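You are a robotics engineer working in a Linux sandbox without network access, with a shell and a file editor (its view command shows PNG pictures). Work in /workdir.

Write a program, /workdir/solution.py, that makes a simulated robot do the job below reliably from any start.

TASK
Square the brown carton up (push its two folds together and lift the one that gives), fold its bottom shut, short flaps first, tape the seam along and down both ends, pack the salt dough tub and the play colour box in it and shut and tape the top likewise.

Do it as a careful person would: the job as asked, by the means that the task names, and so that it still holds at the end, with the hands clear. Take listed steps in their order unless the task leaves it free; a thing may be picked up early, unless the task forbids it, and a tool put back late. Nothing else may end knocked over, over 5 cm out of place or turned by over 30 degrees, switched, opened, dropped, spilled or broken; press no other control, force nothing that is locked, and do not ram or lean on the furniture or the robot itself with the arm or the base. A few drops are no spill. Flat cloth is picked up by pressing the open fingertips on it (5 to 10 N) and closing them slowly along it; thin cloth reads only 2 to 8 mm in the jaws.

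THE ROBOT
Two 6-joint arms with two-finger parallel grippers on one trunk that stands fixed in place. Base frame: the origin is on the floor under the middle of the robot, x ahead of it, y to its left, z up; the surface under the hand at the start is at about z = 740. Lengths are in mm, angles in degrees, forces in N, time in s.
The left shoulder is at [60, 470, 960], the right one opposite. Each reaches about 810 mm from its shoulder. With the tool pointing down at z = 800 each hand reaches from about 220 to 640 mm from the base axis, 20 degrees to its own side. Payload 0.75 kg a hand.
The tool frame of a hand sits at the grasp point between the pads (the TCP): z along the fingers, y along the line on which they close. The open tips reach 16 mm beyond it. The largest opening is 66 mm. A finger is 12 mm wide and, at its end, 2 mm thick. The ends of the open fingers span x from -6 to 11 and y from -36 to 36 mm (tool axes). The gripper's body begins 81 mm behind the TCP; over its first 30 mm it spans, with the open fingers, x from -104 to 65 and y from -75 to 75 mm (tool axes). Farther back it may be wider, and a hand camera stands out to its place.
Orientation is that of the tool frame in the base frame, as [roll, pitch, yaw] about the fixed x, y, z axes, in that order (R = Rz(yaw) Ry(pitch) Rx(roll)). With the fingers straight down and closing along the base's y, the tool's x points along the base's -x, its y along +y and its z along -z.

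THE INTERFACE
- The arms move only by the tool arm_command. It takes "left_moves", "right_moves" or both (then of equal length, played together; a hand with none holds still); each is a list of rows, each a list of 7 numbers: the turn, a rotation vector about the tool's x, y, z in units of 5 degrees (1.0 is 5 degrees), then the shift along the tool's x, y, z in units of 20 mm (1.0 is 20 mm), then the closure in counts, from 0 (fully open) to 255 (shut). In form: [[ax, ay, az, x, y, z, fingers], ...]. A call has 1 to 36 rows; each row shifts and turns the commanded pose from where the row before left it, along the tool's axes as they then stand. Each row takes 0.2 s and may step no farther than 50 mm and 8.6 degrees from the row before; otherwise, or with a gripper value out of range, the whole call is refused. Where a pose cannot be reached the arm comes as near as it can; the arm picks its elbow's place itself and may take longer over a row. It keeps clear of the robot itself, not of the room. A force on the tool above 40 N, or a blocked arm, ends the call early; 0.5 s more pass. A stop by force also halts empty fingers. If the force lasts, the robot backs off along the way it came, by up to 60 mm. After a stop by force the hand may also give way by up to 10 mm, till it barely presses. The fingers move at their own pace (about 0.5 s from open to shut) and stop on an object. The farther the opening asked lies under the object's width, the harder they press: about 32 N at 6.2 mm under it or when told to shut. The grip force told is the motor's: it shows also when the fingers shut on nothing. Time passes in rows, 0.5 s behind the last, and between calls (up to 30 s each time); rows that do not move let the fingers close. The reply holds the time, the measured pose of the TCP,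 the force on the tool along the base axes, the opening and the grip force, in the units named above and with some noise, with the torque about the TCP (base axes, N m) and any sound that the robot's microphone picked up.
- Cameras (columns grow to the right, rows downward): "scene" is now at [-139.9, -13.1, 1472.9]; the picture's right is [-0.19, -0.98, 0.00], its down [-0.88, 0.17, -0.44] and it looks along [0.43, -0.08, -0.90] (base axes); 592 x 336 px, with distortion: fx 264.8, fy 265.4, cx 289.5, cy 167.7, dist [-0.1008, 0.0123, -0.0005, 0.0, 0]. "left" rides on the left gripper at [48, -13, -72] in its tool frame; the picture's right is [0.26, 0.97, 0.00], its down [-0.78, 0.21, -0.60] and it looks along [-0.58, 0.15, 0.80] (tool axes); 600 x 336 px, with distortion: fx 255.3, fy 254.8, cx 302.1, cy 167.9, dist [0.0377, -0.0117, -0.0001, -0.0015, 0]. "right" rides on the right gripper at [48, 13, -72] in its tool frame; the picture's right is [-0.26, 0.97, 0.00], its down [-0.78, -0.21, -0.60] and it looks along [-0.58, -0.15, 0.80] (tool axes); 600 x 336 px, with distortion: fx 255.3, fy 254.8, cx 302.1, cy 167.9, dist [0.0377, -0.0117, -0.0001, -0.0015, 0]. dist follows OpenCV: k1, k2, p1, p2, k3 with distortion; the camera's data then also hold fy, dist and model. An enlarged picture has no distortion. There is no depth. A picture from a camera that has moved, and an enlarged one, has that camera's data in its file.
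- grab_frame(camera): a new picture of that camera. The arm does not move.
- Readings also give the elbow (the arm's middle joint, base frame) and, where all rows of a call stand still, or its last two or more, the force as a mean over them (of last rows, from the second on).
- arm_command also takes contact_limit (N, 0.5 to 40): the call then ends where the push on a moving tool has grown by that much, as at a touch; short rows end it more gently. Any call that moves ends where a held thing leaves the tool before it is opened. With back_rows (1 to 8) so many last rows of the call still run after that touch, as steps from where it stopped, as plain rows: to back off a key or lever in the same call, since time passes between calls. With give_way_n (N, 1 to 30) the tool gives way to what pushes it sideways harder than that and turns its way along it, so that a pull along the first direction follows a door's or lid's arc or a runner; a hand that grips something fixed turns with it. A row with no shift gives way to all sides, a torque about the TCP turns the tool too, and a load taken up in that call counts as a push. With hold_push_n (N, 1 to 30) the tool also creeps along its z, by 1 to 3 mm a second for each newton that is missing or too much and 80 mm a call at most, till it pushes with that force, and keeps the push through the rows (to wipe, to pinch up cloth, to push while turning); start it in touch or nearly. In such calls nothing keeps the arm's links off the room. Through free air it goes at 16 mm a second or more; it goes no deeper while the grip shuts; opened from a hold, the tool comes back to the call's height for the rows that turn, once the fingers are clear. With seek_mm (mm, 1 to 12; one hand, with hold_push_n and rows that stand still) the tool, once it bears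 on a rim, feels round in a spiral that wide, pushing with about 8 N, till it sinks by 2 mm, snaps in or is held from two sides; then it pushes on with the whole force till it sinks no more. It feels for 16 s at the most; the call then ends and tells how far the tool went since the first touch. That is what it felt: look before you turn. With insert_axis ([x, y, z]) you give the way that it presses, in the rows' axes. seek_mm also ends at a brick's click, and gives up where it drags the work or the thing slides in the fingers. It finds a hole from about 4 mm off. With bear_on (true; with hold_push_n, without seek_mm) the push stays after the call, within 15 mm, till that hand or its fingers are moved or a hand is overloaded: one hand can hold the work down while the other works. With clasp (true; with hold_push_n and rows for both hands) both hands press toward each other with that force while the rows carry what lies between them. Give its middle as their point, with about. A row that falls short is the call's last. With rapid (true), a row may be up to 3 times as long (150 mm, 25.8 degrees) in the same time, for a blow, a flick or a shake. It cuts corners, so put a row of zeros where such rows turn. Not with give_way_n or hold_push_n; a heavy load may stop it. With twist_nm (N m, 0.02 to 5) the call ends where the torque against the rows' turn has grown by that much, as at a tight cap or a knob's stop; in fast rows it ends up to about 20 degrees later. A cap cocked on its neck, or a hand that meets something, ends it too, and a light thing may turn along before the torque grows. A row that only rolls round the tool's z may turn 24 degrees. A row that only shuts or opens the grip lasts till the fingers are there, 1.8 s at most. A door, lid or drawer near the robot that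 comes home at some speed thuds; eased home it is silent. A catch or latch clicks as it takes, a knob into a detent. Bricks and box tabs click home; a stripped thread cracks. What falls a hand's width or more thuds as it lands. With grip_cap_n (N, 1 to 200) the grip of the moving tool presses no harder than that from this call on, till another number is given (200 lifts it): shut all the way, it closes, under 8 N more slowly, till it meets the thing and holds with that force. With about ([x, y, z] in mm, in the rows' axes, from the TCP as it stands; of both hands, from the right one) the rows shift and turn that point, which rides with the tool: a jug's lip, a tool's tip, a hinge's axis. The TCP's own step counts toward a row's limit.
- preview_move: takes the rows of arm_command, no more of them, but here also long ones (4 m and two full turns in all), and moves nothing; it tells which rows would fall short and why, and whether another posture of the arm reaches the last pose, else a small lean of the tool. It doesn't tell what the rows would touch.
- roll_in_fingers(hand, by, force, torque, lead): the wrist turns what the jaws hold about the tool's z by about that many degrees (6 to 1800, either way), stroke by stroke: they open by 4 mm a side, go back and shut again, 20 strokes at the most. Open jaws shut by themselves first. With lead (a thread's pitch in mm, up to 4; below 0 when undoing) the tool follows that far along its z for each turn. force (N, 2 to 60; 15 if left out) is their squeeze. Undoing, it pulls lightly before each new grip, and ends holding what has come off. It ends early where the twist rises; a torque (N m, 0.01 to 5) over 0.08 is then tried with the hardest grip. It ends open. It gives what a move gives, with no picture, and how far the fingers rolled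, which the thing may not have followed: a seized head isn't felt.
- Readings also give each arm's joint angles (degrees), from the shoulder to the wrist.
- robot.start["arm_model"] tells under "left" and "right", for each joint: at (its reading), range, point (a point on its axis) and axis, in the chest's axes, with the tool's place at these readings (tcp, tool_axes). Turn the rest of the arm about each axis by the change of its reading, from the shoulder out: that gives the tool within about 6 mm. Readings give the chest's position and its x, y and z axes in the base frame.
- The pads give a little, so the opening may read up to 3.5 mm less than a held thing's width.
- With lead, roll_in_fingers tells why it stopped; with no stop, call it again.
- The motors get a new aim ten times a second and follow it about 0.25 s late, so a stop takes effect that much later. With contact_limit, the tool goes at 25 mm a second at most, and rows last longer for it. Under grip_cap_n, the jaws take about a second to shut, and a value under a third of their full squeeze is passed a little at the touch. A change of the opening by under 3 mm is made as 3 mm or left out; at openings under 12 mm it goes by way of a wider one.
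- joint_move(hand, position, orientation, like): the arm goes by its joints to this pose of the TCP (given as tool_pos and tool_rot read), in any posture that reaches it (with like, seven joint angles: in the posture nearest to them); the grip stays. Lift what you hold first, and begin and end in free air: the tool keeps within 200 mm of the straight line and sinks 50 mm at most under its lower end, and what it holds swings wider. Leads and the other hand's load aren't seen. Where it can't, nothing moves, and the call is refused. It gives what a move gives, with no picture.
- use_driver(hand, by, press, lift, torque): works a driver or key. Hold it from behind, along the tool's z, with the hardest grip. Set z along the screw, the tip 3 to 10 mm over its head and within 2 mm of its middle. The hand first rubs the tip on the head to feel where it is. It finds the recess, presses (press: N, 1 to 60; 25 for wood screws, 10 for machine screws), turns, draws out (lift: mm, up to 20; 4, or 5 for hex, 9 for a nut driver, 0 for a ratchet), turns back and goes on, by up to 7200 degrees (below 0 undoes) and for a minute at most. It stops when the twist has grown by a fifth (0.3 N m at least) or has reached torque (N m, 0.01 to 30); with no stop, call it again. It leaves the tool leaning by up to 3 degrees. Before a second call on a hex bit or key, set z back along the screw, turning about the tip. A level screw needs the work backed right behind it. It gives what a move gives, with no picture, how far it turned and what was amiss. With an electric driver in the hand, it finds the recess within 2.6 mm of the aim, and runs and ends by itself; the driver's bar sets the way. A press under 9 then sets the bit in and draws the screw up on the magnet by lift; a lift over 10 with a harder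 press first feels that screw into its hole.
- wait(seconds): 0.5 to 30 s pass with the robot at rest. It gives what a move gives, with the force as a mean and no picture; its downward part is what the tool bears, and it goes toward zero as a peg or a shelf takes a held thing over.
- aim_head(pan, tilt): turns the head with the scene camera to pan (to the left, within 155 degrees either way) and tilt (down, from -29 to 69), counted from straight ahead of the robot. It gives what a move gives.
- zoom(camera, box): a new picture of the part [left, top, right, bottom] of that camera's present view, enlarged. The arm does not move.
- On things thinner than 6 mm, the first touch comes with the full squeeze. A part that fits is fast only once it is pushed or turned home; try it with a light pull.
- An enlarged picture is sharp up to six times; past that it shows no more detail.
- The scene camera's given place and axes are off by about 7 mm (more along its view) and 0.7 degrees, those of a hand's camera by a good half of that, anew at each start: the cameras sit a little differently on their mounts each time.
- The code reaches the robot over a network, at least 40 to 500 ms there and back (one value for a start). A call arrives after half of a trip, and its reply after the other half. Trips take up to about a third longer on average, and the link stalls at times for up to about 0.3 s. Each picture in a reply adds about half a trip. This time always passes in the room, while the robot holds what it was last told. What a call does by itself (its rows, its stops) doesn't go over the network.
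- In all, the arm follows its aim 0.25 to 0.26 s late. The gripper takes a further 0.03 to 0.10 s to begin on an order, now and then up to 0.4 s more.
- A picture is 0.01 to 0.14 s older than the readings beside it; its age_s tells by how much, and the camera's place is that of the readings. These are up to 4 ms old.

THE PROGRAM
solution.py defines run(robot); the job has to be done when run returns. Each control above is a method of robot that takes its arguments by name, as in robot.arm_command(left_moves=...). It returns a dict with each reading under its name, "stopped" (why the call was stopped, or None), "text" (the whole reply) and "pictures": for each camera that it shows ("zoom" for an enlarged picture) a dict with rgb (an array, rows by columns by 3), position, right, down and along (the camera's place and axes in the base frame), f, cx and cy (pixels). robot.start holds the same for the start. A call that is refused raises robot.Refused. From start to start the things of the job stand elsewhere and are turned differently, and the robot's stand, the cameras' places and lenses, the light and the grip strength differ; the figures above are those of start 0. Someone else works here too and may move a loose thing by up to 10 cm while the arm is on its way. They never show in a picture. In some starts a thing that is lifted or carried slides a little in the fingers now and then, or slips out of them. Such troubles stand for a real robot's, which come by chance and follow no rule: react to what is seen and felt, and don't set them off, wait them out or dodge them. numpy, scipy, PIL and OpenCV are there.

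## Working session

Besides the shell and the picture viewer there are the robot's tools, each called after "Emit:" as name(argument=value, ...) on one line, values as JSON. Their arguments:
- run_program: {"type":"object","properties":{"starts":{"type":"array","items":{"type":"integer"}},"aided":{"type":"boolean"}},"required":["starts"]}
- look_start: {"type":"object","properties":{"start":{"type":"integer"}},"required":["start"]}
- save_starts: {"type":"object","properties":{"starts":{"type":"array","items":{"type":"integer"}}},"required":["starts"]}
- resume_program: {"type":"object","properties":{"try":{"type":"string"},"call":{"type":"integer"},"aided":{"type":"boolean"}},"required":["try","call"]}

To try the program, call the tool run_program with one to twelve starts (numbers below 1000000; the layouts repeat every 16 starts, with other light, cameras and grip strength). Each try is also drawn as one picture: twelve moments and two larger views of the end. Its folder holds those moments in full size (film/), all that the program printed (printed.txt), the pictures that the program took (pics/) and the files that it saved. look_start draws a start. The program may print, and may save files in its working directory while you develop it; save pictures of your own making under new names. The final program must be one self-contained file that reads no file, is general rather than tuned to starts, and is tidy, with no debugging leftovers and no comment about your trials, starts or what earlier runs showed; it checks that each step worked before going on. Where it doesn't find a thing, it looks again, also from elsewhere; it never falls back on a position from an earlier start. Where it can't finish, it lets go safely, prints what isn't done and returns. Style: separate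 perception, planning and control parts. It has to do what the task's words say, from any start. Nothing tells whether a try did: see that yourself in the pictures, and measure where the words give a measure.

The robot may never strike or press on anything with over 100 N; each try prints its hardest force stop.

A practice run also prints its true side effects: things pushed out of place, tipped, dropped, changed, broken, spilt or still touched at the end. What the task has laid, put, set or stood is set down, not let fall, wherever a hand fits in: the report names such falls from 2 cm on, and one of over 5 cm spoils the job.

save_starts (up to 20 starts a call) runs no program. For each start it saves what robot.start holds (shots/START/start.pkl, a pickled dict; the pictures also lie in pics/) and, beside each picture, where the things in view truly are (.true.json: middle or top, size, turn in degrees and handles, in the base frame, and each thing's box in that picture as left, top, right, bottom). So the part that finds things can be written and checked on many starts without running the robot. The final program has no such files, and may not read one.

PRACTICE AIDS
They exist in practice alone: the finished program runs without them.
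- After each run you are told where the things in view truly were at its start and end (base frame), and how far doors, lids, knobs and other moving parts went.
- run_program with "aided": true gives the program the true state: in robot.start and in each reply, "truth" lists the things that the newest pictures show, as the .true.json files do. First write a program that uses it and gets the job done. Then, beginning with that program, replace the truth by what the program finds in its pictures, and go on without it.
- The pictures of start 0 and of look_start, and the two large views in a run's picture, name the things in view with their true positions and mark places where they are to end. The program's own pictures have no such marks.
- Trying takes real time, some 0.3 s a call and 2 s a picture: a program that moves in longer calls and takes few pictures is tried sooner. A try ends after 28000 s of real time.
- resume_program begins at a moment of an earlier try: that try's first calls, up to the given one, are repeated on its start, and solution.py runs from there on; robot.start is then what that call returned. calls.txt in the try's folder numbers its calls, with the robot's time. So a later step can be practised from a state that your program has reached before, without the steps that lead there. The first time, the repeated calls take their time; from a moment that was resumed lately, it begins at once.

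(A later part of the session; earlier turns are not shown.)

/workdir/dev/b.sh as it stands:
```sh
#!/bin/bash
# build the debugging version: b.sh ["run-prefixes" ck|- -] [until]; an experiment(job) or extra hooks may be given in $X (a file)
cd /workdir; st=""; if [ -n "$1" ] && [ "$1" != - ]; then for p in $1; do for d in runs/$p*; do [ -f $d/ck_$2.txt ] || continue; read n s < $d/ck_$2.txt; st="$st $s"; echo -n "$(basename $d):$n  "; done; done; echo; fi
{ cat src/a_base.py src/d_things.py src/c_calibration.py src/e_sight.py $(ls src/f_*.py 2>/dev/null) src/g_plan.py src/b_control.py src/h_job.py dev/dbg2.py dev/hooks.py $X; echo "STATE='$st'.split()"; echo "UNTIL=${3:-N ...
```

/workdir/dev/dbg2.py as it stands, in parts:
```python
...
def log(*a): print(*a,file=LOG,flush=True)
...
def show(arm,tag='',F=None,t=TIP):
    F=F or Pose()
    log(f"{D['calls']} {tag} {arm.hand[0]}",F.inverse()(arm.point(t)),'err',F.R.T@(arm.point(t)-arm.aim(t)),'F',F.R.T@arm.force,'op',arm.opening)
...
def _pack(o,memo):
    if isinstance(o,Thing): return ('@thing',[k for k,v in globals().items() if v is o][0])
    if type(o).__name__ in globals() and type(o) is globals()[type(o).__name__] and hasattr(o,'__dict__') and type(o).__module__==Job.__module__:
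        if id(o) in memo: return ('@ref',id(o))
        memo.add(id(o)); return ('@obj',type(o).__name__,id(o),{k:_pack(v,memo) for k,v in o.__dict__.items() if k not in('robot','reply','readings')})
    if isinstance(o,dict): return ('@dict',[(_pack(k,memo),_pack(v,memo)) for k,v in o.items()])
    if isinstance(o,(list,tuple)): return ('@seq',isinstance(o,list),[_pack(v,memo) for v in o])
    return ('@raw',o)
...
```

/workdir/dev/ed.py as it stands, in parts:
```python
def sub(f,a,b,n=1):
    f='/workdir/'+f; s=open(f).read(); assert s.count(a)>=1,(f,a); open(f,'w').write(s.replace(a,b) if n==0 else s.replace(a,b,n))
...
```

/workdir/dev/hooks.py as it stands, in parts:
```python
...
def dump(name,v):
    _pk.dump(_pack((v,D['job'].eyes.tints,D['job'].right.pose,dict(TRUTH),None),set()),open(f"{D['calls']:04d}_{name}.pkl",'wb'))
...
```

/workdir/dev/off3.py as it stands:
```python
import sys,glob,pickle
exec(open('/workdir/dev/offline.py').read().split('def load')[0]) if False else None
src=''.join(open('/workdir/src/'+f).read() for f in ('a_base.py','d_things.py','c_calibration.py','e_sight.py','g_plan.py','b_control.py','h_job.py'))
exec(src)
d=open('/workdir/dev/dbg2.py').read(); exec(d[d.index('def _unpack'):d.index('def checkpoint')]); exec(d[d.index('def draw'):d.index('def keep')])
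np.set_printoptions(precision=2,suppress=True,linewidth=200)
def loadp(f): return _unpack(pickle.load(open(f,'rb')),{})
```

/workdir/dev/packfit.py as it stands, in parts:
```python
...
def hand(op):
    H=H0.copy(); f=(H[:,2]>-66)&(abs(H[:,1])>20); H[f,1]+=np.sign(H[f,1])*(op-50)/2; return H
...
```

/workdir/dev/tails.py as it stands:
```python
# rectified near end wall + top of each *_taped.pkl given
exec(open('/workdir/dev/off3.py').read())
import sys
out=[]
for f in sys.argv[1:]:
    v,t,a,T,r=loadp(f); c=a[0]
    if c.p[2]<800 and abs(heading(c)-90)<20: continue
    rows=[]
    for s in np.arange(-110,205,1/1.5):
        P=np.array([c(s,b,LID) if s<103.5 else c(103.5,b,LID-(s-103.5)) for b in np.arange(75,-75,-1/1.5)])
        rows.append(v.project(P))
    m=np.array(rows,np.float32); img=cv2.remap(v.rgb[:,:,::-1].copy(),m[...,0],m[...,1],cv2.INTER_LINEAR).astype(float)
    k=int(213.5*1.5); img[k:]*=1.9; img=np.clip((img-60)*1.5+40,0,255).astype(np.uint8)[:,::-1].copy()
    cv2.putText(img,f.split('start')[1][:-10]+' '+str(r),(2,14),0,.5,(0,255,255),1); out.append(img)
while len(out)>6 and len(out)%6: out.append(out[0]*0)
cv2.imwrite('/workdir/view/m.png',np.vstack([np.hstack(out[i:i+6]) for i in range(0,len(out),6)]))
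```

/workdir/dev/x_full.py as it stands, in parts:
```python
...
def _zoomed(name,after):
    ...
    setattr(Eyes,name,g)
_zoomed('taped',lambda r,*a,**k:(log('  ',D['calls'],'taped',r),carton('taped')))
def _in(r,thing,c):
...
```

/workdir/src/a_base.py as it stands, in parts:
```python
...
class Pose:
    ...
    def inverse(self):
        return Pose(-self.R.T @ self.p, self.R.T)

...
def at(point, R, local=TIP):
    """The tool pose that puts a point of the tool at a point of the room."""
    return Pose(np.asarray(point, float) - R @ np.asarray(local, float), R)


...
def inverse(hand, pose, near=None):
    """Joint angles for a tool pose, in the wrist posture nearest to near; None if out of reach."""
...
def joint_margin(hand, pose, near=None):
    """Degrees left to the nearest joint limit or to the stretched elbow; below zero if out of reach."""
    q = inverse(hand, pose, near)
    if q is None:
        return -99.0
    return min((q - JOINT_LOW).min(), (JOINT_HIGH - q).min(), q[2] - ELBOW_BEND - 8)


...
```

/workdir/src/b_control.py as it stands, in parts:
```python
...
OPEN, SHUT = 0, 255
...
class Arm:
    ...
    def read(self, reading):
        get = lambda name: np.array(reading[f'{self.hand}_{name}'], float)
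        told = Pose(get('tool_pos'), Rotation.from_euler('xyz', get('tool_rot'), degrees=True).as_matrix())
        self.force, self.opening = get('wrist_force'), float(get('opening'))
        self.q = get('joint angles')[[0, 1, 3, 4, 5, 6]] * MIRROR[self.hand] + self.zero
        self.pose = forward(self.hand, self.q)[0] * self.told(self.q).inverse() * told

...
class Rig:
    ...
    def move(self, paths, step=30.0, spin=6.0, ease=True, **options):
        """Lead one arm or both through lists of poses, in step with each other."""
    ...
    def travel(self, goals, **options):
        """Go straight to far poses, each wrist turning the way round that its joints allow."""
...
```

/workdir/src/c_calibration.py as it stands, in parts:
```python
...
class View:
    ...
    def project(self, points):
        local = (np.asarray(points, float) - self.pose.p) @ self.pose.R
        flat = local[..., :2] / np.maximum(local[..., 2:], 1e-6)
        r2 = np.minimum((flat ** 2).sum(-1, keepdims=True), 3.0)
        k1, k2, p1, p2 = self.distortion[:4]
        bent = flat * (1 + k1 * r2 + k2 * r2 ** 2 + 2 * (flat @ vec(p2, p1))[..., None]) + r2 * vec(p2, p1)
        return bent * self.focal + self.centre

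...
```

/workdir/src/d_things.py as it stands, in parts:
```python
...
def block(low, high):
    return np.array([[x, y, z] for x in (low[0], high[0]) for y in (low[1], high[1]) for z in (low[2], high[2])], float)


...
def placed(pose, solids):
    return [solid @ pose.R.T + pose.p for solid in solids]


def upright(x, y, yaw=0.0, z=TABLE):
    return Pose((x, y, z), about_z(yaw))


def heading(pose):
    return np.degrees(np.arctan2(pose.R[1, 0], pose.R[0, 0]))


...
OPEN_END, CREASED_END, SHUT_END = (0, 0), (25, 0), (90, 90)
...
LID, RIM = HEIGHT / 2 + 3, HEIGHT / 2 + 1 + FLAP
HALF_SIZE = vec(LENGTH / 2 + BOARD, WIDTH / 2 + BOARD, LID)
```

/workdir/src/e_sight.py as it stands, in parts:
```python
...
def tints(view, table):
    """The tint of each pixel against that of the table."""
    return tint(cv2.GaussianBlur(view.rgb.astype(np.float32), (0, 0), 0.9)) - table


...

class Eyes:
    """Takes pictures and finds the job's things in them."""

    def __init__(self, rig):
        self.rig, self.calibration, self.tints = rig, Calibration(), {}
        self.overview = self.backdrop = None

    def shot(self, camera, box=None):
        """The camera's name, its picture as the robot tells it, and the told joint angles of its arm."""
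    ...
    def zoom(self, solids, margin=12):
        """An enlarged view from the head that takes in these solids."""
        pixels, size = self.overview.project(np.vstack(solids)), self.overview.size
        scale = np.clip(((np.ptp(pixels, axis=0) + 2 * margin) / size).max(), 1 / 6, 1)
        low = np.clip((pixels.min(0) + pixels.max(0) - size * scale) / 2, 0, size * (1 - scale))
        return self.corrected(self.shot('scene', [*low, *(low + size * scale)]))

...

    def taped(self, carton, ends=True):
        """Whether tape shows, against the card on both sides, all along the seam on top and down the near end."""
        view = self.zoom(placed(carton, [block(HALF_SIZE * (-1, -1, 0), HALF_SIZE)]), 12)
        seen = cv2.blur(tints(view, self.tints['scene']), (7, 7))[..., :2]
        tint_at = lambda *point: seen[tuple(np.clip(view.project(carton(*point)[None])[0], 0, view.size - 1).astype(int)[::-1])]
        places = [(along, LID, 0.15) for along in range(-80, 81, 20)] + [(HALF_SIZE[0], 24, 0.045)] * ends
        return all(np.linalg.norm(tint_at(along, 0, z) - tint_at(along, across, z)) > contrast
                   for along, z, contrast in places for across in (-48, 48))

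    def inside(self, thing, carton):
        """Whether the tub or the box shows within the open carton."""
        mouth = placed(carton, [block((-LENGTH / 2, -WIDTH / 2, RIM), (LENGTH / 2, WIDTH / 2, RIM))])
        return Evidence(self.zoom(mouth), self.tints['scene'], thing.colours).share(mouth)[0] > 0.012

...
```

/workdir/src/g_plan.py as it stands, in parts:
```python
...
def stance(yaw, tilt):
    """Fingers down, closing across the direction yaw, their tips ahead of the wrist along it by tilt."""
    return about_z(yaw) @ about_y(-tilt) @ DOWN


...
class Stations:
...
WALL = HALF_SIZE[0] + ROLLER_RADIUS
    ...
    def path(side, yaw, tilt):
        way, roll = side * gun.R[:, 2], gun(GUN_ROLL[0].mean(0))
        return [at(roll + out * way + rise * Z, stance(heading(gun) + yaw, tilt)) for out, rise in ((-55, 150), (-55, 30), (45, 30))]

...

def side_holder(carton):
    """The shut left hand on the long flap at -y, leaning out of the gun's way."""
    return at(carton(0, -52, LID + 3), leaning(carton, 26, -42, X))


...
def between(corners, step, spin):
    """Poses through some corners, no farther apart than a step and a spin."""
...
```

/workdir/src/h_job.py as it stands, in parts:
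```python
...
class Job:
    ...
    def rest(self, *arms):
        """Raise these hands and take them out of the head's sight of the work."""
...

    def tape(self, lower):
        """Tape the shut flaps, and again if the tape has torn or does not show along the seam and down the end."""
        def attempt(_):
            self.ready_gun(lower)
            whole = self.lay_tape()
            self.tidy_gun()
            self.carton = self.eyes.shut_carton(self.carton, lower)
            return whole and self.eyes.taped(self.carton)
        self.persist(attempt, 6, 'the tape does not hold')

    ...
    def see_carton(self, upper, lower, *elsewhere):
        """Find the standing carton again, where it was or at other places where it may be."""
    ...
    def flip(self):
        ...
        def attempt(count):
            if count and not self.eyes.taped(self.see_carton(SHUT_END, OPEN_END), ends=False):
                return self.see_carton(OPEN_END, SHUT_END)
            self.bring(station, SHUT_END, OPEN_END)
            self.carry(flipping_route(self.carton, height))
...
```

```bash
cd /workdir; python3 - <<'E'
import sys; sys.path.insert(0,'dev')
from ed import *
between('src/e_sight.py','    def taped(self, carton, ends=True):','    def inside(','''    def seam_taped(self, carton):
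        """Whether tape shows all along the seam on top."""
        view = self.zoom(placed(carton, [block(HALF_SIZE * (-1, -1, 0), HALF_SIZE)]))
        return tape_contrast(view, self.tints['scene'], carton, [(along, LID) for along in range(-80, 81, 20)]) > 0.15

    def end_taped(self, carton, side):
        """Whether tape shows down the near end, to the head, or down the far end, to the right hand."""
        camera = 'scene' if side > 0 else 'right'
        view = self.zoom(placed(carton, [block(HALF_SIZE * (1, -1, -1), HALF_SIZE)])) if side > 0 else self.view(camera)
        return tape_contrast(view, self.tints[camera], carton, [(side * HALF_SIZE[0], height) for height in (16, 26, 36)]) > 0.045

''')
sub('src/e_sight.py','class Eyes:','''def tape_contrast(view, table, carton, places):
    """The least difference in tint between the middle of the carton and its two sides, at places given as (along, height)."""
    seen = cv2.blur(tints(view, table), (7, 7))[..., :2]
    tint_at = lambda *point: seen[tuple(np.clip(view.project(carton(*point)[None])[0], 0, view.size - 1).astype(int)[::-1])]
    return min(np.linalg.norm(tint_at(along, 0, height) - tint_at(along, across, height))
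               for along, height in places for across in (-48, 48))


class Eyes:''')
sub('src/g_plan.py','def side_holder(','''def far_end_viewpoint(carton):
    """The right hand's pose that shows the carton's far end to its camera."""
    return at(carton(-WALL - 50, 0, LID + 5), stance(heading(carton), 8))


def side_holder(''')
sub('src/h_job.py','''            return whole and self.eyes.taped(self.carton)
''','''            return whole and self.taped()
''')
sub('src/h_job.py','''    def tape(self, lower):
        """Tape the shut flaps, and again if the tape has torn or does not show along the seam and down the end."""''','''    def taped(self):
        """Whether tape shows along the seam and down both ends."""
        eyes, carton, pose = self.eyes, self.carton, far_end_viewpoint(self.carton)
        if not (eyes.seam_taped(carton) and eyes.end_taped(carton, 1)):
            return False
        self.right.closure = OPEN
        self.rig.travel({self.right: pose + 50 * Z})
        self.rig.move({self.right: pose})
        shows = eyes.end_taped(carton, -1)
        self.rest(self.right)
        return shows

    def tape(self, lower):
        """Tape the shut flaps, and again if the tape has torn or does not show."""''')
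sub('src/h_job.py',"self.eyes.taped(self.see_carton(SHUT_END, OPEN_END), ends=False)","self.eyes.seam_taped(self.see_carton(SHUT_END, OPEN_END))")
sub('dev/x_full.py',"_zoomed('taped',lambda r,*a,**k:(log('  ',D['calls'],'taped',r),carton('taped')))",'''_tc=tape_contrast
FORCE_FAR=True
def tape_contrast(view,table,c,places):
    r=_tc(view,table,c,places); name='seam' if len(places)>5 else 'near' if places[0][0]>0 else 'far'
    _pk.dump(_pack((view,table,c,dict(TRUTH),r),set()),open(f"{D['calls']:04d}_{name}.pkl",'wb')); log('  ',D['calls'],'taped',name,round(float(r),3))
    return 1 if FORCE_FAR and name=='far' else r''')
open('dev/tails.py','w').write('''# rectified end walls of each *_near.pkl / *_far.pkl given
exec(open('/workdir/dev/off3.py').read())
out=[]
for f in sys.argv[1:]:
    v,t,c,T,r=loadp(f); s=1 if 'near' in f else -1
    m=np.array([v.project(np.array([c(s*103.5,b*s,z) for b in np.arange(-80,80,1.0)])) for z in np.arange(62,-56,-1.0)],np.float32)
    img=cv2.remap(v.rgb[:,:,::-1].copy(),m[...,0],m[...,1],cv2.INTER_LINEAR).astype(float)
    img=np.clip(img*130/np.median(img[20:90,20:140,2]),0,255).astype(np.uint8)
    for z in (49.75,16,-10): img[int(62-z),:6]=(255,0,0)
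    cv2.putText(img,f.split('start')[1][:-4].replace('/0',' ').replace('_','')+' %.2f'%r,(2,112),0,.4,(0,255,255),1); out.append(img)
while len(out)>8 and len(out)%8: out.append(out[0]*0)
cv2.imwrite('/workdir/view/m.png',np.vstack([np.hstack(out[i:i+8]) for i in range(0,len(out),8)]))
''')
open('dev/sum.sh','w').write('''#!/bin/bash
# sum.sh prefix: one summary per run
cd /workdir; for d in runs/$1*; do echo -n "## $(basename $d) "; for k in 1 2 3 4 5 6 7 8 9 10 11 12 13 14; do [ -f $d/ck_$k.txt ] && echo -n "$k:$(cut -d' ' -f1 $d/ck_$k.txt) "; done; echo
grep -E "BACK OFF|-> NO|lay_tape False|CRASH|REACH|fallen|topple|fetch|inside False" $d/log.txt | cut -c1-150; grep " taped " $d/log.txt | awk '{printf "%s%s ",substr($3,1,1),$4}'; grep -E "inside True" $d/log.txt | sed 's/.*array(//; s/), .*//' | tr '\\n' ' '; echo; done
''')
E
chmod +x dev/sum.sh; grep -n "self.rig.move({arm: arm.aim - 30" -B3 -A2 src/h_job.py; X="dev/x_full.py" dev/b.sh - -; python3 - <<'E'
exec(open('/workdir/dev/off3.py').read())
for x in (350,385):
  for y in (-100,-130):
    for h in (125,140):
      for z in (790,859):
        p=far_end_viewpoint(upright(x,y,h,z)); print(x,y,h,z,round(joint_margin('right',p)),round(joint_margin('right',p+50*Z)),inverse('right',p).round()[5],end=' | ')
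    print()
E
```

```text
48-                self.rig.touch(arm, 15)
49-            if thing is not None:
50-                self.let_go(arm, min(66, arm.opening + 14))
51:        self.rig.move({arm: arm.aim - 30 * ways[arm] for arm in arms}, step=15)
52-        self.rest(*arms)
53-
350 -100 125 790 43 47 -102.0 | 350 -100 125 859 48 43 -100.0 | 350 -100 140 790 34 37 -114.0 | 350 -100 140 859 38 35 -112.0 | 
350 -130 125 790 45 49 -105.0 | 350 -130 125 859 51 44 -103.0 | 350 -130 140 790 37 40 -117.0 | 350 -130 140 859 41 37 -115.0 | 
385 -100 125 790 38 41 -103.0 | 385 -100 125 859 42 39 -101.0 | 385 -100 140 790 28 30 -115.0 | 385 -100 140 859 31 28 -113.0 | 
385 -130 125 790 40 43 -106.0 | 385 -130 125 859 45 40 -105.0 | 385 -130 140 790 31 34 -118.0 | 385 -130 140 859 34 31 -116.0 | 
```

Emit:
run_program(starts=[29,37,16,17,18,20], aided=true)

```text
start 29: the program ran to its end; ended at 1163 s after 642 calls; force stops 1, the hardest at 40 N; side effects: none; picture: runs/141_start29/film.png
truly, at the start (base frame, mm): salt dough tub middle [321.0, 33.0, 771.0], turned 117.0 degrees; brown carton inside top [434.0, -142.0, 813.0], turned -115.0 degrees; play colour box middle [523.0, 30.0, 765.0], turned 80.0 degrees; brown carton back wall middle [413.0, -287.0, 751.0], turned to 178.0 degrees (shut 90.0, open 0.0); brown carton back top flap middle [489.0, -322.0, 751.0], turned to 0.0 degrees (shut 90.0, open 0.0); red tape gun middle [448.0, -500.0, 769.0], turned 3.0 degrees; brown carton back bottom flap middle [337.0, -252.0, 751.0], turned to 0.0 degrees (shut 90.0, open 0.0); brown carton left bottom flap middle [412.0, -99.0, 748.0], turned to 0.0 degrees (shut 90.0, open 0.0); brown carton front bottom flap middle [396.0,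 -125.0, 742.0], turned to 0.0 degrees (shut 90.0, open 0.0); brown carton front top flap middle [548.0, -195.0, 742.0], turned to 0.0 degrees (shut 90.0, open 0.0); brown carton left wall middle [485.0, -133.0, 748.0], turned to 2.0 degrees (shut 90.0, open 0.0); brown carton left top flap middle [557.0, -166.0, 748.0], turned to 0.0 degrees (shut 90.0, open 0.0); noodle die middle [328.0, 300.0, 747.0], turned 90.0 degrees; pin cap middle [423.0, 300.0, 749.0], turned 90.0 degrees; carton leaflet middle [757.0, -316.0, 873.0], turned -95.0 degrees; press piston middle [528.0, 295.0, 777.0], turned 90.0 degrees
truly, at the end (base frame, mm): brown carton middle [395.0, -68.0, 790.0], turned -48.0 degrees; play colour box middle [355.0, -116.0, 770.0], turned -141.0 degrees; noodle die middle [328.0, 300.0, 747.0], turned 90.0 degrees; star die middle [338.0, 390.0, 747.0], turned 90.0 degrees; lever knob middle [433.0, 390.0, 757.0], turned 90.0 degrees; pin cap middle [423.0, 300.0, 749.0], turned 90.0 degrees; brown carton right top flap middle [387.0, -168.0, 834.0], turned to 90.1 degrees (shut 90.0, open 0.0); red tape gun middle [453.0, -501.0, 769.0], turned 1.0 degrees; brown carton back top flap middle [319.0, -144.0, 838.0], turned to 90.2 degrees (shut 90.0, open 0.0); brown carton right wall middle [412.0, -193.0, 790.0], turned to 87.7 degrees (shut 90.0, open 0.0); press piston middle [528.0, 295.0, 777.0], turned 90.0 degrees; press barrel middle [538.0, 385.0, 775.0], turned 90.0 degrees; brown carton back wall middle [292.0, -168.0, 790.0], turned to 92.3 degrees (shut 90.0, open 0.0); press stand middle [486.0, 515.0, 837.0], turned -90.0 degrees; brown carton front top flap middle [369.0, -92.0, 838.0], turned to 90.3 degrees (shut 90.0, open 0.0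); brown carton left top flap middle [301.0, -68.0, 834.0], turned to 90.0 degrees (shut 90.0, open 0.0)
truly, parts that move: brown carton back wall turns from 90 (shut) to 0 (open) degrees: 178 at the start, 45 to 178 on the way, 92.3 at the end; brown carton back top flap turns from 90 (shut) to 0 (open) degrees: 0 at the start, -1.5 to 90.4 on the way, 90.2 at the end; brown carton back bottom flap turns from 90 (shut) to 0 (open) degrees: 0 at the start, -10.3 to 90.4 on the way, 90 at the end; brown carton left bottom flap turns from 90 (shut) to 0 (open) degrees: 0 at the start, -1.2 to 102.1 on the way, 89.7 at the end; brown carton front bottom flap turns from 90 (shut) to 0 (open) degrees: 0 at the start, -1.2 to 90.4 on the way, 90 at the end; brown carton front top flap turns from 90 (shut) to 0 (open) degrees: 0 at the start, -2.3 to 90.4 on the way, 90.3 at the end; brown carton left wall turns from 90 (shut) to 0 (open) degrees: 2 at the start, 2 to 135 on the way, 87.7 at the end; brown carton left top flap turns from 90 (shut) to 0 (open) degrees: 0 at the start, -0.8 to 90 on the way, 90 at the end

start 37: the program ran to its end; ended at 1053 s after 628 calls; force stops 0; side effects: none; picture: runs/141_start37/film.png
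truly, at the start (base frame, mm): brown carton middle [506.0, -174.0, 742.0], turned -85.0 degrees; salt dough tub middle [336.0, -3.0, 771.0], turned 124.0 degrees; brown carton inside top [464.0, -178.0, 813.0], turned -85.0 degrees; play colour box middle [523.0, 153.0, 765.0], turned -84.0 degrees; brown carton front bottom flap middle [422.0, -182.0, 742.0], turned to 0.0 degrees (shut 90.0, open 0.0); brown carton left bottom flap middle [423.0, -152.0, 748.0], turned to 0.0 degrees (shut 90.0, open 0.0); brown carton back bottom flap middle [435.0, -322.0, 751.0], turned to 0.0 degrees (shut 90.0, open 0.0); brown carton left wall middle [503.0, -144.0, 748.0], turned to 2.0 degrees (shut 90.0, open 0.0); brown carton back wall middle [519.0, -314.0, 751.0], turned to 178.0 degrees (shut 90.0, open 0.0); brown carton left top flap middle [582.0, -137.0, 748.0], turned to 0.0 degrees (shut 90.0, open 0.0); brown carton front top flap middle [589.0, -166.0, 742.0], turned to 0.0 degrees (shut 90.0, open 0.0); brown carton back top flap middle [602.0, -306.0, 751.0], turned to 0.0 degrees (shut 90.0, open 0.0); noodle die middle [328.0, 300.0, 747.0], turned 90.0 degrees; pin cap middle [423.0, 300.0, 749.0], turned 90.0 degrees; red tape gun middle [487.0, -513.0, 769.0], turned -3.0 degrees; press piston middle [528.0, 295.0, 777.0], turned 90.0 degrees
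truly, at the end (base frame, mm): brown carton middle [397.0, -69.0, 790.0], turned -47.0 degrees; play colour box middle [359.0, -118.0, 770.0], turned 42.0 degrees; noodle die middle [328.0, 300.0, 747.0], turned 90.0 degrees; star die middle [338.0, 390.0, 747.0], turned 90.0 degrees; lever knob middle [433.0, 390.0, 757.0], turned 90.0 degrees; pin cap middle [423.0, 300.0, 749.0], turned 90.0 degrees; brown carton right top flap middle [391.0, -169.0, 834.0], turned to 90.0 degrees (shut 90.0, open 0.0); brown carton back top flap middle [322.0, -147.0, 838.0], turned to 90.2 degrees (shut 90.0, open 0.0); press piston middle [528.0, 295.0, 777.0], turned 90.0 degrees; press barrel middle [538.0, 385.0, 775.0], turned 90.0 degrees; brown carton right wall middle [417.0, -195.0, 790.0], turned to 87.7 degrees (shut 90.0, open 0.0); brown carton back wall middle [296.0, -172.0, 790.0], turned to 92.3 degrees (shut 90.0, open 0.0); red tape gun middle [493.0, -513.0, 769.0], turned 3.0 degrees; press stand middle [486.0, 515.0, 837.0], turned -90.0 degrees; brown carton front top flap middle [371.0, -94.0, 838.0], turned to 90.3 degrees (shut 90.0, open 0.0); brown carton left top flap middle [302.0, -71.0, 834.0], turned to 90.0 degrees (shut 90.0, open 0.0)
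truly, parts that move: brown carton front bottom flap turns from 90 (shut) to 0 (open) degrees: 0 at the start, -1.4 to 90.5 on the way, 90 at the end; brown carton left bottom flap turns from 90 (shut) to 0 (open) degrees: 0 at the start, -0.8 to 102.3 on the way, 89.7 at the end; brown carton back bottom flap turns from 90 (shut) to 0 (open) degrees: 0 at the start, -11.3 to 90.3 on the way, 90 at the end; brown carton left wall turns from 90 (shut) to 0 (open) degrees: 2 at the start, 2 to 135 on the way, 87.7 at the end; brown carton back wall turns from 90 (shut) to 0 (open) degrees: 178 at the start, 45 to 178 on the way, 92.3 at the end; brown carton left top flap turns from 90 (shut) to 0 (open) degrees: 0 at the start, -0.8 to 93.9 on the way, 90 at the end; brown carton front top flap turns from 90 (shut) to 0 (open) degrees: 0 at the start, -2 to 90.3 on the way, 90.3 at the end; brown carton back top flap turns from 90 (shut) to 0 (open) degrees: 0 at the start, -2.3 to 90.4 on the way, 90.2 at the end

start 16: the program ran to its end; ended at 973 s after 642 calls; force stops 0; side effects: none; picture: runs/141_start16/film.png
truly, at the start (base frame, mm): brown carton middle [472.0, -96.0, 742.0], turned -92.0 degrees; salt dough tub middle [300.0, 73.0, 771.0], turned 142.0 degrees; brown carton inside top [430.0, -94.0, 813.0], turned -92.0 degrees; play colour box middle [466.0, 128.0, 765.0], turned -179.0 degrees; brown carton back bottom flap middle [384.0, -233.0, 751.0], turned to 0.0 degrees (shut 90.0, open 0.0); brown carton back wall middle [468.0, -235.0, 751.0], turned to 178.0 degrees (shut 90.0, open 0.0); brown carton front bottom flap middle [388.0, -93.0, 742.0], turned to 0.0 degrees (shut 90.0, open 0.0); brown carton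 left bottom flap middle [393.0, -63.0, 748.0], turned to 0.0 degrees (shut 90.0, open 0.0); noodle die middle [328.0, 350.0, 747.0], turned 90.0 degrees; red tape gun middle [436.0, -430.0, 769.0], turned 5.0 degrees; brown carton back top flap middle [551.0, -238.0, 751.0], turned to 0.0 degrees (shut 90.0, open 0.0); pin cap middle [423.0, 350.0, 749.0], turned 90.0 degrees; brown carton left wall middle [473.0, -66.0, 748.0], turned to 2.0 degrees (shut 90.0, open 0.0); press piston middle [528.0, 345.0, 777.0], turned 90.0 degrees; brown carton front top flap middle [555.0, -98.0, 742.0], turned to 0.0 degrees (shut 90.0, open 0.0); brown carton left top flap middle [552.0, -68.0, 748.0], turned to 0.0 degrees (shut 90.0, open 0.0)
truly, at the end (base frame, mm): brown carton middle [405.0, -70.0, 790.0], turned -50.0 degrees; play colour box middle [369.0, -115.0, 770.0], turned -141.0 degrees; noodle die middle [328.0, 350.0, 747.0], turned 90.0 degrees; red tape gun middle [441.0, -426.0, 769.0], turned 13.0 degrees; pin cap middle [423.0, 350.0, 749.0], turned 90.0 degrees; star die middle [338.0, 440.0, 747.0], turned 90.0 degrees; lever knob middle [433.0, 440.0, 757.0], turned 90.0 degrees; brown carton right top flap middle [393.0, -170.0, 834.0], turned to 90.0 degrees (shut 90.0, open 0.0); brown carton right wall middle [417.0, -197.0, 790.0], turned to 87.5 degrees (shut 90.0, open 0.0); brown carton back top flap middle [326.0, -144.0, 838.0], turned to 90.2 degrees (shut 90.0, open 0.0); press piston middle [528.0, 345.0, 777.0], turned 90.0 degrees; brown carton back wall middle [299.0, -167.0, 790.0], turned to 92.5 degrees (shut 90.0, open 0.0); press barrel middle [538.0, 435.0, 775.0], turned 90.0 degrees; brown carton front top flap middle [377.0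, -93.0, 838.0], turned to 90.3 degrees (shut 90.0, open 0.0); press stand middle [485.0, 565.0, 837.0], turned -90.0 degrees; brown carton left top flap middle [310.0, -67.0, 834.0], turned to 90.0 degrees (shut 90.0, open 0.0)
truly, parts that move: brown carton back bottom flap turns from 90 (shut) to 0 (open) degrees: 0 at the start, -11.1 to 90.3 on the way, 90 at the end; brown carton back wall turns from 90 (shut) to 0 (open) degrees: 178 at the start, 45 to 178 on the way, 92.5 at the end; brown carton front bottom flap turns from 90 (shut) to 0 (open) degrees: 0 at the start, -1.7 to 90.3 on the way, 90 at the end; brown carton left bottom flap turns from 90 (shut) to 0 (open) degrees: 0 at the start, -0.3 to 107.7 on the way, 89.7 at the end; brown carton back top flap turns from 90 (shut) to 0 (open) degrees: 0 at the start, -0.7 to 90.4 on the way, 90.2 at the end; brown carton left wall turns from 90 (shut) to 0 (open) degrees: 2 at the start, 2 to 135 on the way, 87.5 at the end; brown carton front top flap turns from 90 (shut) to 0 (open) degrees: 0 at the start, -2.5 to 90.3 on the way, 90.3 at the end; brown carton left top flap turns from 90 (shut) to 0 (open) degrees: 0 at the start, -0.7 to 96.3 on the way, 90 at the end

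start 17: the program ran to its end; ended at 1096 s after 606 calls; force stops 0; side effects: none; picture: runs/141_start17/film.png
truly, at the start (base frame, mm): brown carton middle [351.0, -128.0, 742.0], turned -100.0 degrees; salt dough tub middle [336.0, 49.0, 771.0], turned 167.0 degrees; brown carton inside top [309.0, -121.0, 813.0], turned -100.0 degrees; play colour box middle [486.0, 142.0, 765.0], turned 160.0 degrees; brown carton back wall middle [326.0, -266.0, 751.0], turned to 178.0 degrees (shut 90.0, open 0.0); brown carton left wall middle [356.0, -99.0, 748.0], turned to 2.0 degrees (shut 90.0, open 0.0); brown carton front top flap middle [433.0, -143.0, 742.0], turned to 0.0 degrees (shut 90.0, open 0.0); brown carton back top flap middle [409.0, -281.0, 751.0], turned to 0.0 degrees (shut 90.0, open 0.0); brown carton left top flap middle [435.0, -113.0, 748.0], turned to 0.0 degrees (shut 90.0, open 0.0); carton leaflet middle [599.0, -149.0, 873.0], turned -92.0 degrees; brown carton left bottom flap middle [277.0, -85.0, 748.0], turned to 0.0 degrees (shut 90.0, open 0.0); brown carton front bottom flap middle [268.0, -114.0, 742.0], turned to 0.0 degrees (shut 90.0, open 0.0); brown carton back bottom flap middle [244.0, -251.0, 751.0], turned to 0.0 degrees (shut 90.0, open 0.0); red tape gun middle [416.0, -473.0, 769.0], turned 14.0 degrees; noodle die middle [278.0, 300.0, 747.0], turned 90.0 degrees; pin cap middle [373.0, 300.0, 749.0], turned 90.0 degrees
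truly, at the end (base frame, mm): brown carton middle [377.0, -64.0, 790.0], turned -46.0 degrees; play colour box middle [341.0, -112.0, 770.0], turned -138.0 degrees; lever knob middle [383.0, 390.0, 757.0], turned 90.0 degrees; pin cap middle [373.0, 300.0, 749.0], turned 90.0 degrees; red tape gun middle [423.0, -468.0, 769.0], turned 13.0 degrees; star die middle [288.0, 390.0, 747.0], turned 90.0 degrees; noodle die middle [278.0, 300.0, 747.0], turned 90.0 degrees; press barrel middle [488.0, 385.0, 775.0], turned 90.0 degrees; press piston middle [478.0, 295.0, 777.0], turned 90.0 degrees; brown carton right top flap middle [372.0, -165.0, 834.0], turned to 90.0 degrees (shut 90.0, open 0.0); brown carton right wall middle [398.0, -189.0, 790.0], turned to 87.6 degrees (shut 90.0, open 0.0); brown carton back top flap middle [303.0, -143.0, 838.0], turned to 90.2 degrees (shut 90.0, open 0.0); press stand middle [436.0, 515.0, 837.0], turned -90.0 degrees; brown carton back wall middle [277.0, -168.0, 790.0], turned to 92.4 degrees (shut 90.0, open 0.0); brown carton front top flap middle [351.0, -89.0, 838.0], turned to 90.3 degrees (shut 90.0, open 0.0); pivot pin middle [393.0, 645.0, 780.0], turned 90.0 degrees
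truly, parts that move: brown carton back wall turns from 90 (shut) to 0 (open) degrees: 178 at the start, 45 to 178 on the way, 92.4 at the end; brown carton left wall turns from 90 (shut) to 0 (open) degrees: 2 at the start, 2 to 135 on the way, 87.6 at the end; brown carton front top flap turns from 90 (shut) to 0 (open) degrees: 0 at the start, -2.3 to 90.3 on the way, 90.3 at the end; brown carton back top flap turns from 90 (shut) to 0 (open) degrees: 0 at the start, -0.9 to 90.3 on the way, 90.2 at the end; brown carton left top flap turns from 90 (shut) to 0 (open) degrees: 0 at the start, -0.8 to 95.9 on the way, 90 at the end; brown carton left bottom flap turns from 90 (shut) to 0 (open) degrees: 0 at the start, -1.3 to 101.4 on the way, 89.7 at the end; brown carton front bottom flap turns from 90 (shut) to 0 (open) degrees: 0 at the start, -0.6 to 90.4 on the way, 90 at the end; brown carton back bottom flap turns from 90 (shut) to 0 (open) degrees: 0 at the start, -10.4 to 90.4 on the way, 90 at the end

start 18: the program ran to its end; ended at 1084 s after 669 calls; force stops 0; side effects: none; picture: runs/141_start18/film.png
truly, at the start (base frame, mm): salt dough tub middle [374.0, 152.0, 771.0], turned -129.0 degrees; brown carton inside top [416.0, -64.0, 813.0], turned -106.0 degrees; play colour box middle [578.0, 174.0, 765.0], turned 20.0 degrees; catch dish middle [378.0, 740.0, 751.0], turned 90.0 degrees; pivot pin middle [493.0, 745.0, 780.0], turned 90.0 degrees; brown carton back bottom flap middle [336.0, -187.0, 751.0], turned to 0.0 degrees (shut 90.0, open 0.0); pin block middle [493.0, 745.0, 762.0], turned -90.0 degrees; brown carton back wall middle [417.0, -210.0, 751.0], turned to 178.0 degrees (shut 90.0, open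 0.0); brown carton front bottom flap middle [376.0, -53.0, 742.0], turned to 0.0 degrees (shut 90.0, open 0.0); press lever middle [506.0, 825.0, 756.0], turned -86.0 degrees; brown carton left bottom flap middle [388.0, -25.0, 748.0], turned to 0.0 degrees (shut 90.0, open 0.0); press stand middle [536.0, 615.0, 837.0], turned -90.0 degrees; star die middle [388.0, 490.0, 747.0], turned 90.0 degrees; brown carton left wall middle [465.0, -47.0, 748.0], turned to 2.0 degrees (shut 90.0, open 0.0); brown carton back top flap middle [497.0, -234.0, 751.0], turned to 0.0 degrees (shut 90.0, open 0.0); lever knob middle [483.0, 490.0, 757.0], turned 90.0 degrees
truly, at the end (base frame, mm): brown carton middle [421.0, -69.0, 790.0], turned -47.0 degrees; play colour box middle [387.0, -113.0, 770.0], turned -142.0 degrees; noodle die middle [378.0, 400.0, 747.0], turned 90.0 degrees; pin cap middle [473.0, 400.0, 749.0], turned 90.0 degrees; star die middle [388.0, 490.0, 747.0], turned 90.0 degrees; brown carton right top flap middle [415.0, -170.0, 833.0], turned to 91.3 degrees (shut 90.0, open 0.0); brown carton back top flap middle [346.0, -147.0, 838.0], turned to 90.2 degrees (shut 90.0, open 0.0); brown carton back wall middle [320.0, -171.0, 790.0], turned to 92.4 degrees (shut 90.0, open 0.0); brown carton right wall middle [440.0, -195.0, 790.0], turned to 87.6 degrees (shut 90.0, open 0.0); lever knob middle [483.0, 490.0, 757.0], turned 90.0 degrees; red tape gun middle [537.0, -358.0, 769.0], turned 5.0 degrees; press piston middle [578.0, 395.0, 777.0], turned 90.0 degrees; brown carton front top flap middle [395.0, -94.0, 838.0], turned to 90.3 degrees (shut 90.0, open 0.0); press barrel middle [588.0, 485.0, 775.0], turned 90.0 degrees; brown carton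 left top flap middle [326.0, -71.0, 834.0], turned to 90.0 degrees (shut 90.0, open 0.0); brown carton front bottom flap middle [395.0, -94.0, 742.0], turned to 90.0 degrees (shut 90.0, open 0.0)
truly, parts that move: brown carton back bottom flap turns from 90 (shut) to 0 (open) degrees: 0 at the start, -11.1 to 90.4 on the way, 90 at the end; brown carton back wall turns from 90 (shut) to 0 (open) degrees: 178 at the start, 45 to 178 on the way, 92.4 at the end; brown carton front bottom flap turns from 90 (shut) to 0 (open) degrees: 0 at the start, -1.6 to 90.4 on the way, 90 at the end; brown carton left bottom flap turns from 90 (shut) to 0 (open) degrees: 0 at the start, -0.8 to 100.6 on the way, 89.7 at the end; brown carton left wall turns from 90 (shut) to 0 (open) degrees: 2 at the start, 2 to 135 on the way, 87.6 at the end; brown carton back top flap turns from 90 (shut) to 0 (open) degrees: 0 at the start, -2.1 to 90.4 on the way, 90.2 at the end; brown carton front top flap turns from 90 (shut) to 0 (open) degrees: 0 at the start, -1.9 to 90.3 on the way, 90.3 at the end; brown carton left top flap turns from 90 (shut) to 0 (open) degrees: 0 at the start, -1.6 to 94.1 on the way, 90 at the end

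start 20: the program ran to its end; ended at 1172 s after 618 calls; force stops 0; side effects: none; picture: runs/141_start20/film.png
truly, at the start (base frame, mm): brown carton middle [405.0, 51.0, 742.0], turned -97.0 degrees; salt dough tub middle [414.0, 315.0, 771.0], turned 116.0 degrees; brown carton inside top [363.0, 56.0, 813.0], turned -97.0 degrees; play colour box middle [372.0, 217.0, 765.0], turned -7.0 degrees; brown carton back bottom flap middle [304.0, -77.0, 751.0], turned to 0.0 degrees (shut 90.0, open 0.0); brown carton back wall middle [387.0, -88.0, 751.0], turned to 178.0 degrees (shut 90.0, open 0.0); brown carton front bottom flap middle [322.0, 61.0, 742.0], turned to 0.0 degrees (shut 90.0, open 0.0); brown carton left bottom flap middle [330.0, 91.0, 748.0], turned to 0.0 degrees (shut 90.0, open 0.0); brown carton left wall middle [409.0, 81.0, 748.0], turned to 2.0 degrees (shut 90.0, open 0.0); brown carton back top flap middle [471.0, -99.0, 751.0], turned to 0.0 degrees (shut 90.0, open 0.0); brown carton front top flap middle [488.0, 40.0, 742.0], turned to 0.0 degrees (shut 90.0, open 0.0); brown carton left top flap middle [488.0, 70.0, 748.0], turned to 0.0 degrees (shut 90.0, open 0.0); carton leaflet middle [625.0, -40.0, 873.0], turned -101.0 degrees; press piston middle [478.0, 445.0, 777.0], turned 90.0 degrees; pin cap middle [373.0, 450.0, 749.0], turned 90.0 degrees; noodle die middle [278.0, 450.0, 747.0], turned 90.0 degrees
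truly, at the end (base frame, mm): brown carton middle [402.0, -72.0, 790.0], turned -49.0 degrees; play colour box middle [362.0, -117.0, 770.0], turned -140.0 degrees; pin cap middle [373.0, 450.0, 749.0], turned 90.0 degrees; noodle die middle [278.0, 450.0, 747.0], turned 90.0 degrees; red tape gun middle [472.0, -373.0, 769.0], turned -1.0 degrees; press piston middle [478.0, 445.0, 777.0], turned 90.0 degrees; brown carton right top flap middle [393.0, -172.0, 834.0], turned to 89.7 degrees (shut 90.0, open 0.0); brown carton back top flap middle [325.0, -148.0, 838.0], turned to 89.8 degrees (shut 90.0, open 0.0); brown carton right wall middle [418.0, -198.0, 790.0], turned to 87.4 degrees (shut 90.0, open 0.0); brown carton back wall middle [299.0, -171.0, 790.0], turned to 92.6 degrees (shut 90.0, open 0.0); lever knob middle [383.0, 540.0, 757.0], turned 90.0 degrees; star die middle [288.0, 540.0, 747.0], turned 90.0 degrees; press barrel middle [488.0, 535.0, 775.0], turned 90.0 degrees; brown carton front top flap middle [375.0, -96.0, 838.0], turned to 90.0 degrees (shut 90.0, open 0.0); brown carton left top flap middle [308.0, -71.0, 834.0], turned to 89.7 degrees (shut 90.0, open 0.0); brown carton front bottom flap middle [375.0, -96.0, 742.0], turned to 90.0 degrees (shut 90.0, open 0.0)
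truly, parts that move: brown carton back bottom flap turns from 90 (shut) to 0 (open) degrees: 0 at the start, -11.5 to 90.4 on the way, 90 at the end; brown carton back wall turns from 90 (shut) to 0 (open) degrees: 178 at the start, 45 to 178 on the way, 92.6 at the end; brown carton front bottom flap turns from 90 (shut) to 0 (open) degrees: 0 at the start, 0 to 90.4 on the way, 90 at the end; brown carton left bottom flap turns from 90 (shut) to 0 (open) degrees: 0 at the start, -0.6 to 103.5 on the way, 89.7 at the end; brown carton left wall turns from 90 (shut) to 0 (open) degrees: 2 at the start, 2 to 135 on the way, 87.4 at the end; brown carton back top flap turns from 90 (shut) to 0 (open) degrees: 0 at the start, -2.3 to 90.4 on the way, 89.8 at the end; brown carton front top flap turns from 90 (shut) to 0 (open) degrees: 0 at the start, -1.5 to 90.3 on the way, 90 at the end; brown carton left top flap turns from 90 (shut) to 0 (open) degrees: 0 at the start, -2.2 to 96.9 on the way, 89.7 at the end
```

```bash
cd /workdir && cp -r src bak/src_141 2>/dev/null; dev/sum.sh 141 | head -150
```

```text
## 141_start16 1:43 2:58 3:93 4:110 5:150 6:166 7:241 8:325 9:405 10:443 11:468 12:482 13:556 14:642 
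s0.376 n0.065 f0.449 s0.01 s0.356 n0.092 f0.373 [ 54.1, -16.8, -11. ] [-12.9, -16.2, -19. ] 
## 141_start17 1:43 2:58 3:90 4:106 5:149 6:162 7:235 8:319 9:374 10:412 11:434 12:448 13:523 14:606 
s0.369 n0.092 f0.288 s0.027 s0.364 n0.069 f0.23 [ 57.1, -15.7, -11. ] [-12.1, -12.1, -20. ] 
## 141_start18 1:43 2:58 3:93 4:110 5:200 6:216 7:286 8:367 9:422 10:474 11:498 12:511 13:587 14:669 
   125 lift_fold 10 -2 -> NO
   141 lift_fold 10 -2 -> NO
   441 BACK OFF ('check_hold:1571', ('the salt dough tub is not in the hand',))
   448 inside False (array([229.5,  58.4, -19. ]), 0)
   REACH left leave_flap:1790 4
   REACH left rest:1537 4
s0.366 n0.1 f0.411 s0.026 s0.348 n0.111 f0.276 [ 55.4, -19.8, -11. ] [ -9.9, -16.2, -20. ] 
## 141_start20 1:43 2:58 3:76 4:91 5:134 6:148 7:218 8:302 9:357 10:393 11:415 12:428 13:508 14:618 
   520 BACK OFF ('take_gun:1981', ('stopped in row 5 (right hand): the held thing left the tool; the commanded pose is now the
s0.368 n0.09 f0.281 s0.008 s0.372 n0.076 f0.186 [ 57.2, -15.6, -11. ] [ -9.2, -12.3, -20. ] 
## 141_start29 1:43 2:58 3:96 4:124 5:194 6:208 7:276 8:360 9:411 10:447 11:474 12:486 13:558 14:642 
   146 BACK OFF ('lift_fold:1678', ('stopped in row 4 (left hand): the force on the tool passed its limit at 40 N (the reading
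s0.358 n0.084 f0.441 s0.013 s0.36 n0.083 f0.446 [ 58.1, -16.7, -11. ] [-12.2,  -8.1, -20. ] 
## 141_start37 1:43 2:58 3:95 4:112 5:179 6:194 7:267 8:347 9:397 10:434 11:459 12:471 13:545 14:628 
   132 lift_fold 2 7.7 -> NO
   REACH left drag:1778 5
s0.366 n0.079 f0.549 s0.027 s0.344 n0.089 f0.326 [ 49.2, -19. , -11. ] [-11.1, -11.1, -20. ] 
```

```bash
cd /workdir && cat dev/sum.sh dev/final.sh dev/b.sh; ls runs | tail -12; wc -l src/*
```

```text
#!/bin/bash
# sum.sh prefix: one summary per run
cd /workdir; for d in runs/$1*; do echo -n "## $(basename $d) "; for k in 1 2 3 4 5 6 7 8 9 10 11 12 13 14; do [ -f $d/ck_$k.txt ] && echo -n "$k:$(cut -d' ' -f1 $d/ck_$k.txt) "; done; echo
grep -E "BACK OFF|-> NO|lay_tape False|CRASH|REACH|fallen|topple|fetch|inside False" $d/log.txt | cut -c1-150; grep " taped " $d/log.txt | awk '{printf "%s%s ",substr($3,1,1),$4}'; grep -E "inside True" $d/log.txt | sed 's/.*array(//; s/), .*//' | tr '\n' ' '; echo; done
#!/bin/bash
cd /workdir; cat src/a_base.py src/d_things.py src/c_calibration.py src/e_sight.py $(ls src/f_*.py 2>/dev/null) src/g_plan.py src/b_control.py src/h_job.py src/z_run.py > solution.py; python3 -m pyflakes solution.py; python3 -m py_compile solution.py; wc -l solution.py
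#!/bin/bash
# build the debugging version: b.sh ["run-prefixes" ck|- -] [until]; an experiment(job) or extra hooks may be given in $X (a file)
cd /workdir; st=""; if [ -n "$1" ] && [ "$1" != - ]; then for p in $1; do for d in runs/$p*; do [ -f $d/ck_$2.txt ] || continue; read n s < $d/ck_$2.txt; st="$st $s"; echo -n "$(basename $d):$n  "; done; done; echo; fi
{ cat src/a_base.py src/d_things.py src/c_calibration.py src/e_sight.py $(ls src/f_*.py 2>/dev/null) src/g_plan.py src/b_control.py src/h_job.py dev/dbg2.py dev/hooks.py $X; echo "STATE='$st'.split()"; echo "UNTIL=${3:-None}"; } > solution.py; python3 -m pyflakes solution.py 2>/dev/null | grep -v "unable to detect\|redefinition\|imported but"; python3 -m py_compile solution.py
140_start19
140_start21
140_start26
140_start29
140_start38
140_start73
141_start16
141_start17
141_start18
141_start20
141_start29
141_start37
   180 src/a_base.py
   217 src/b_control.py
   140 src/c_calibration.py
    90 src/d_things.py
   350 src/e_sight.py
   447 src/g_plan.py
   859 src/h_job.py
    13 src/z_run.py
  2296 total
```

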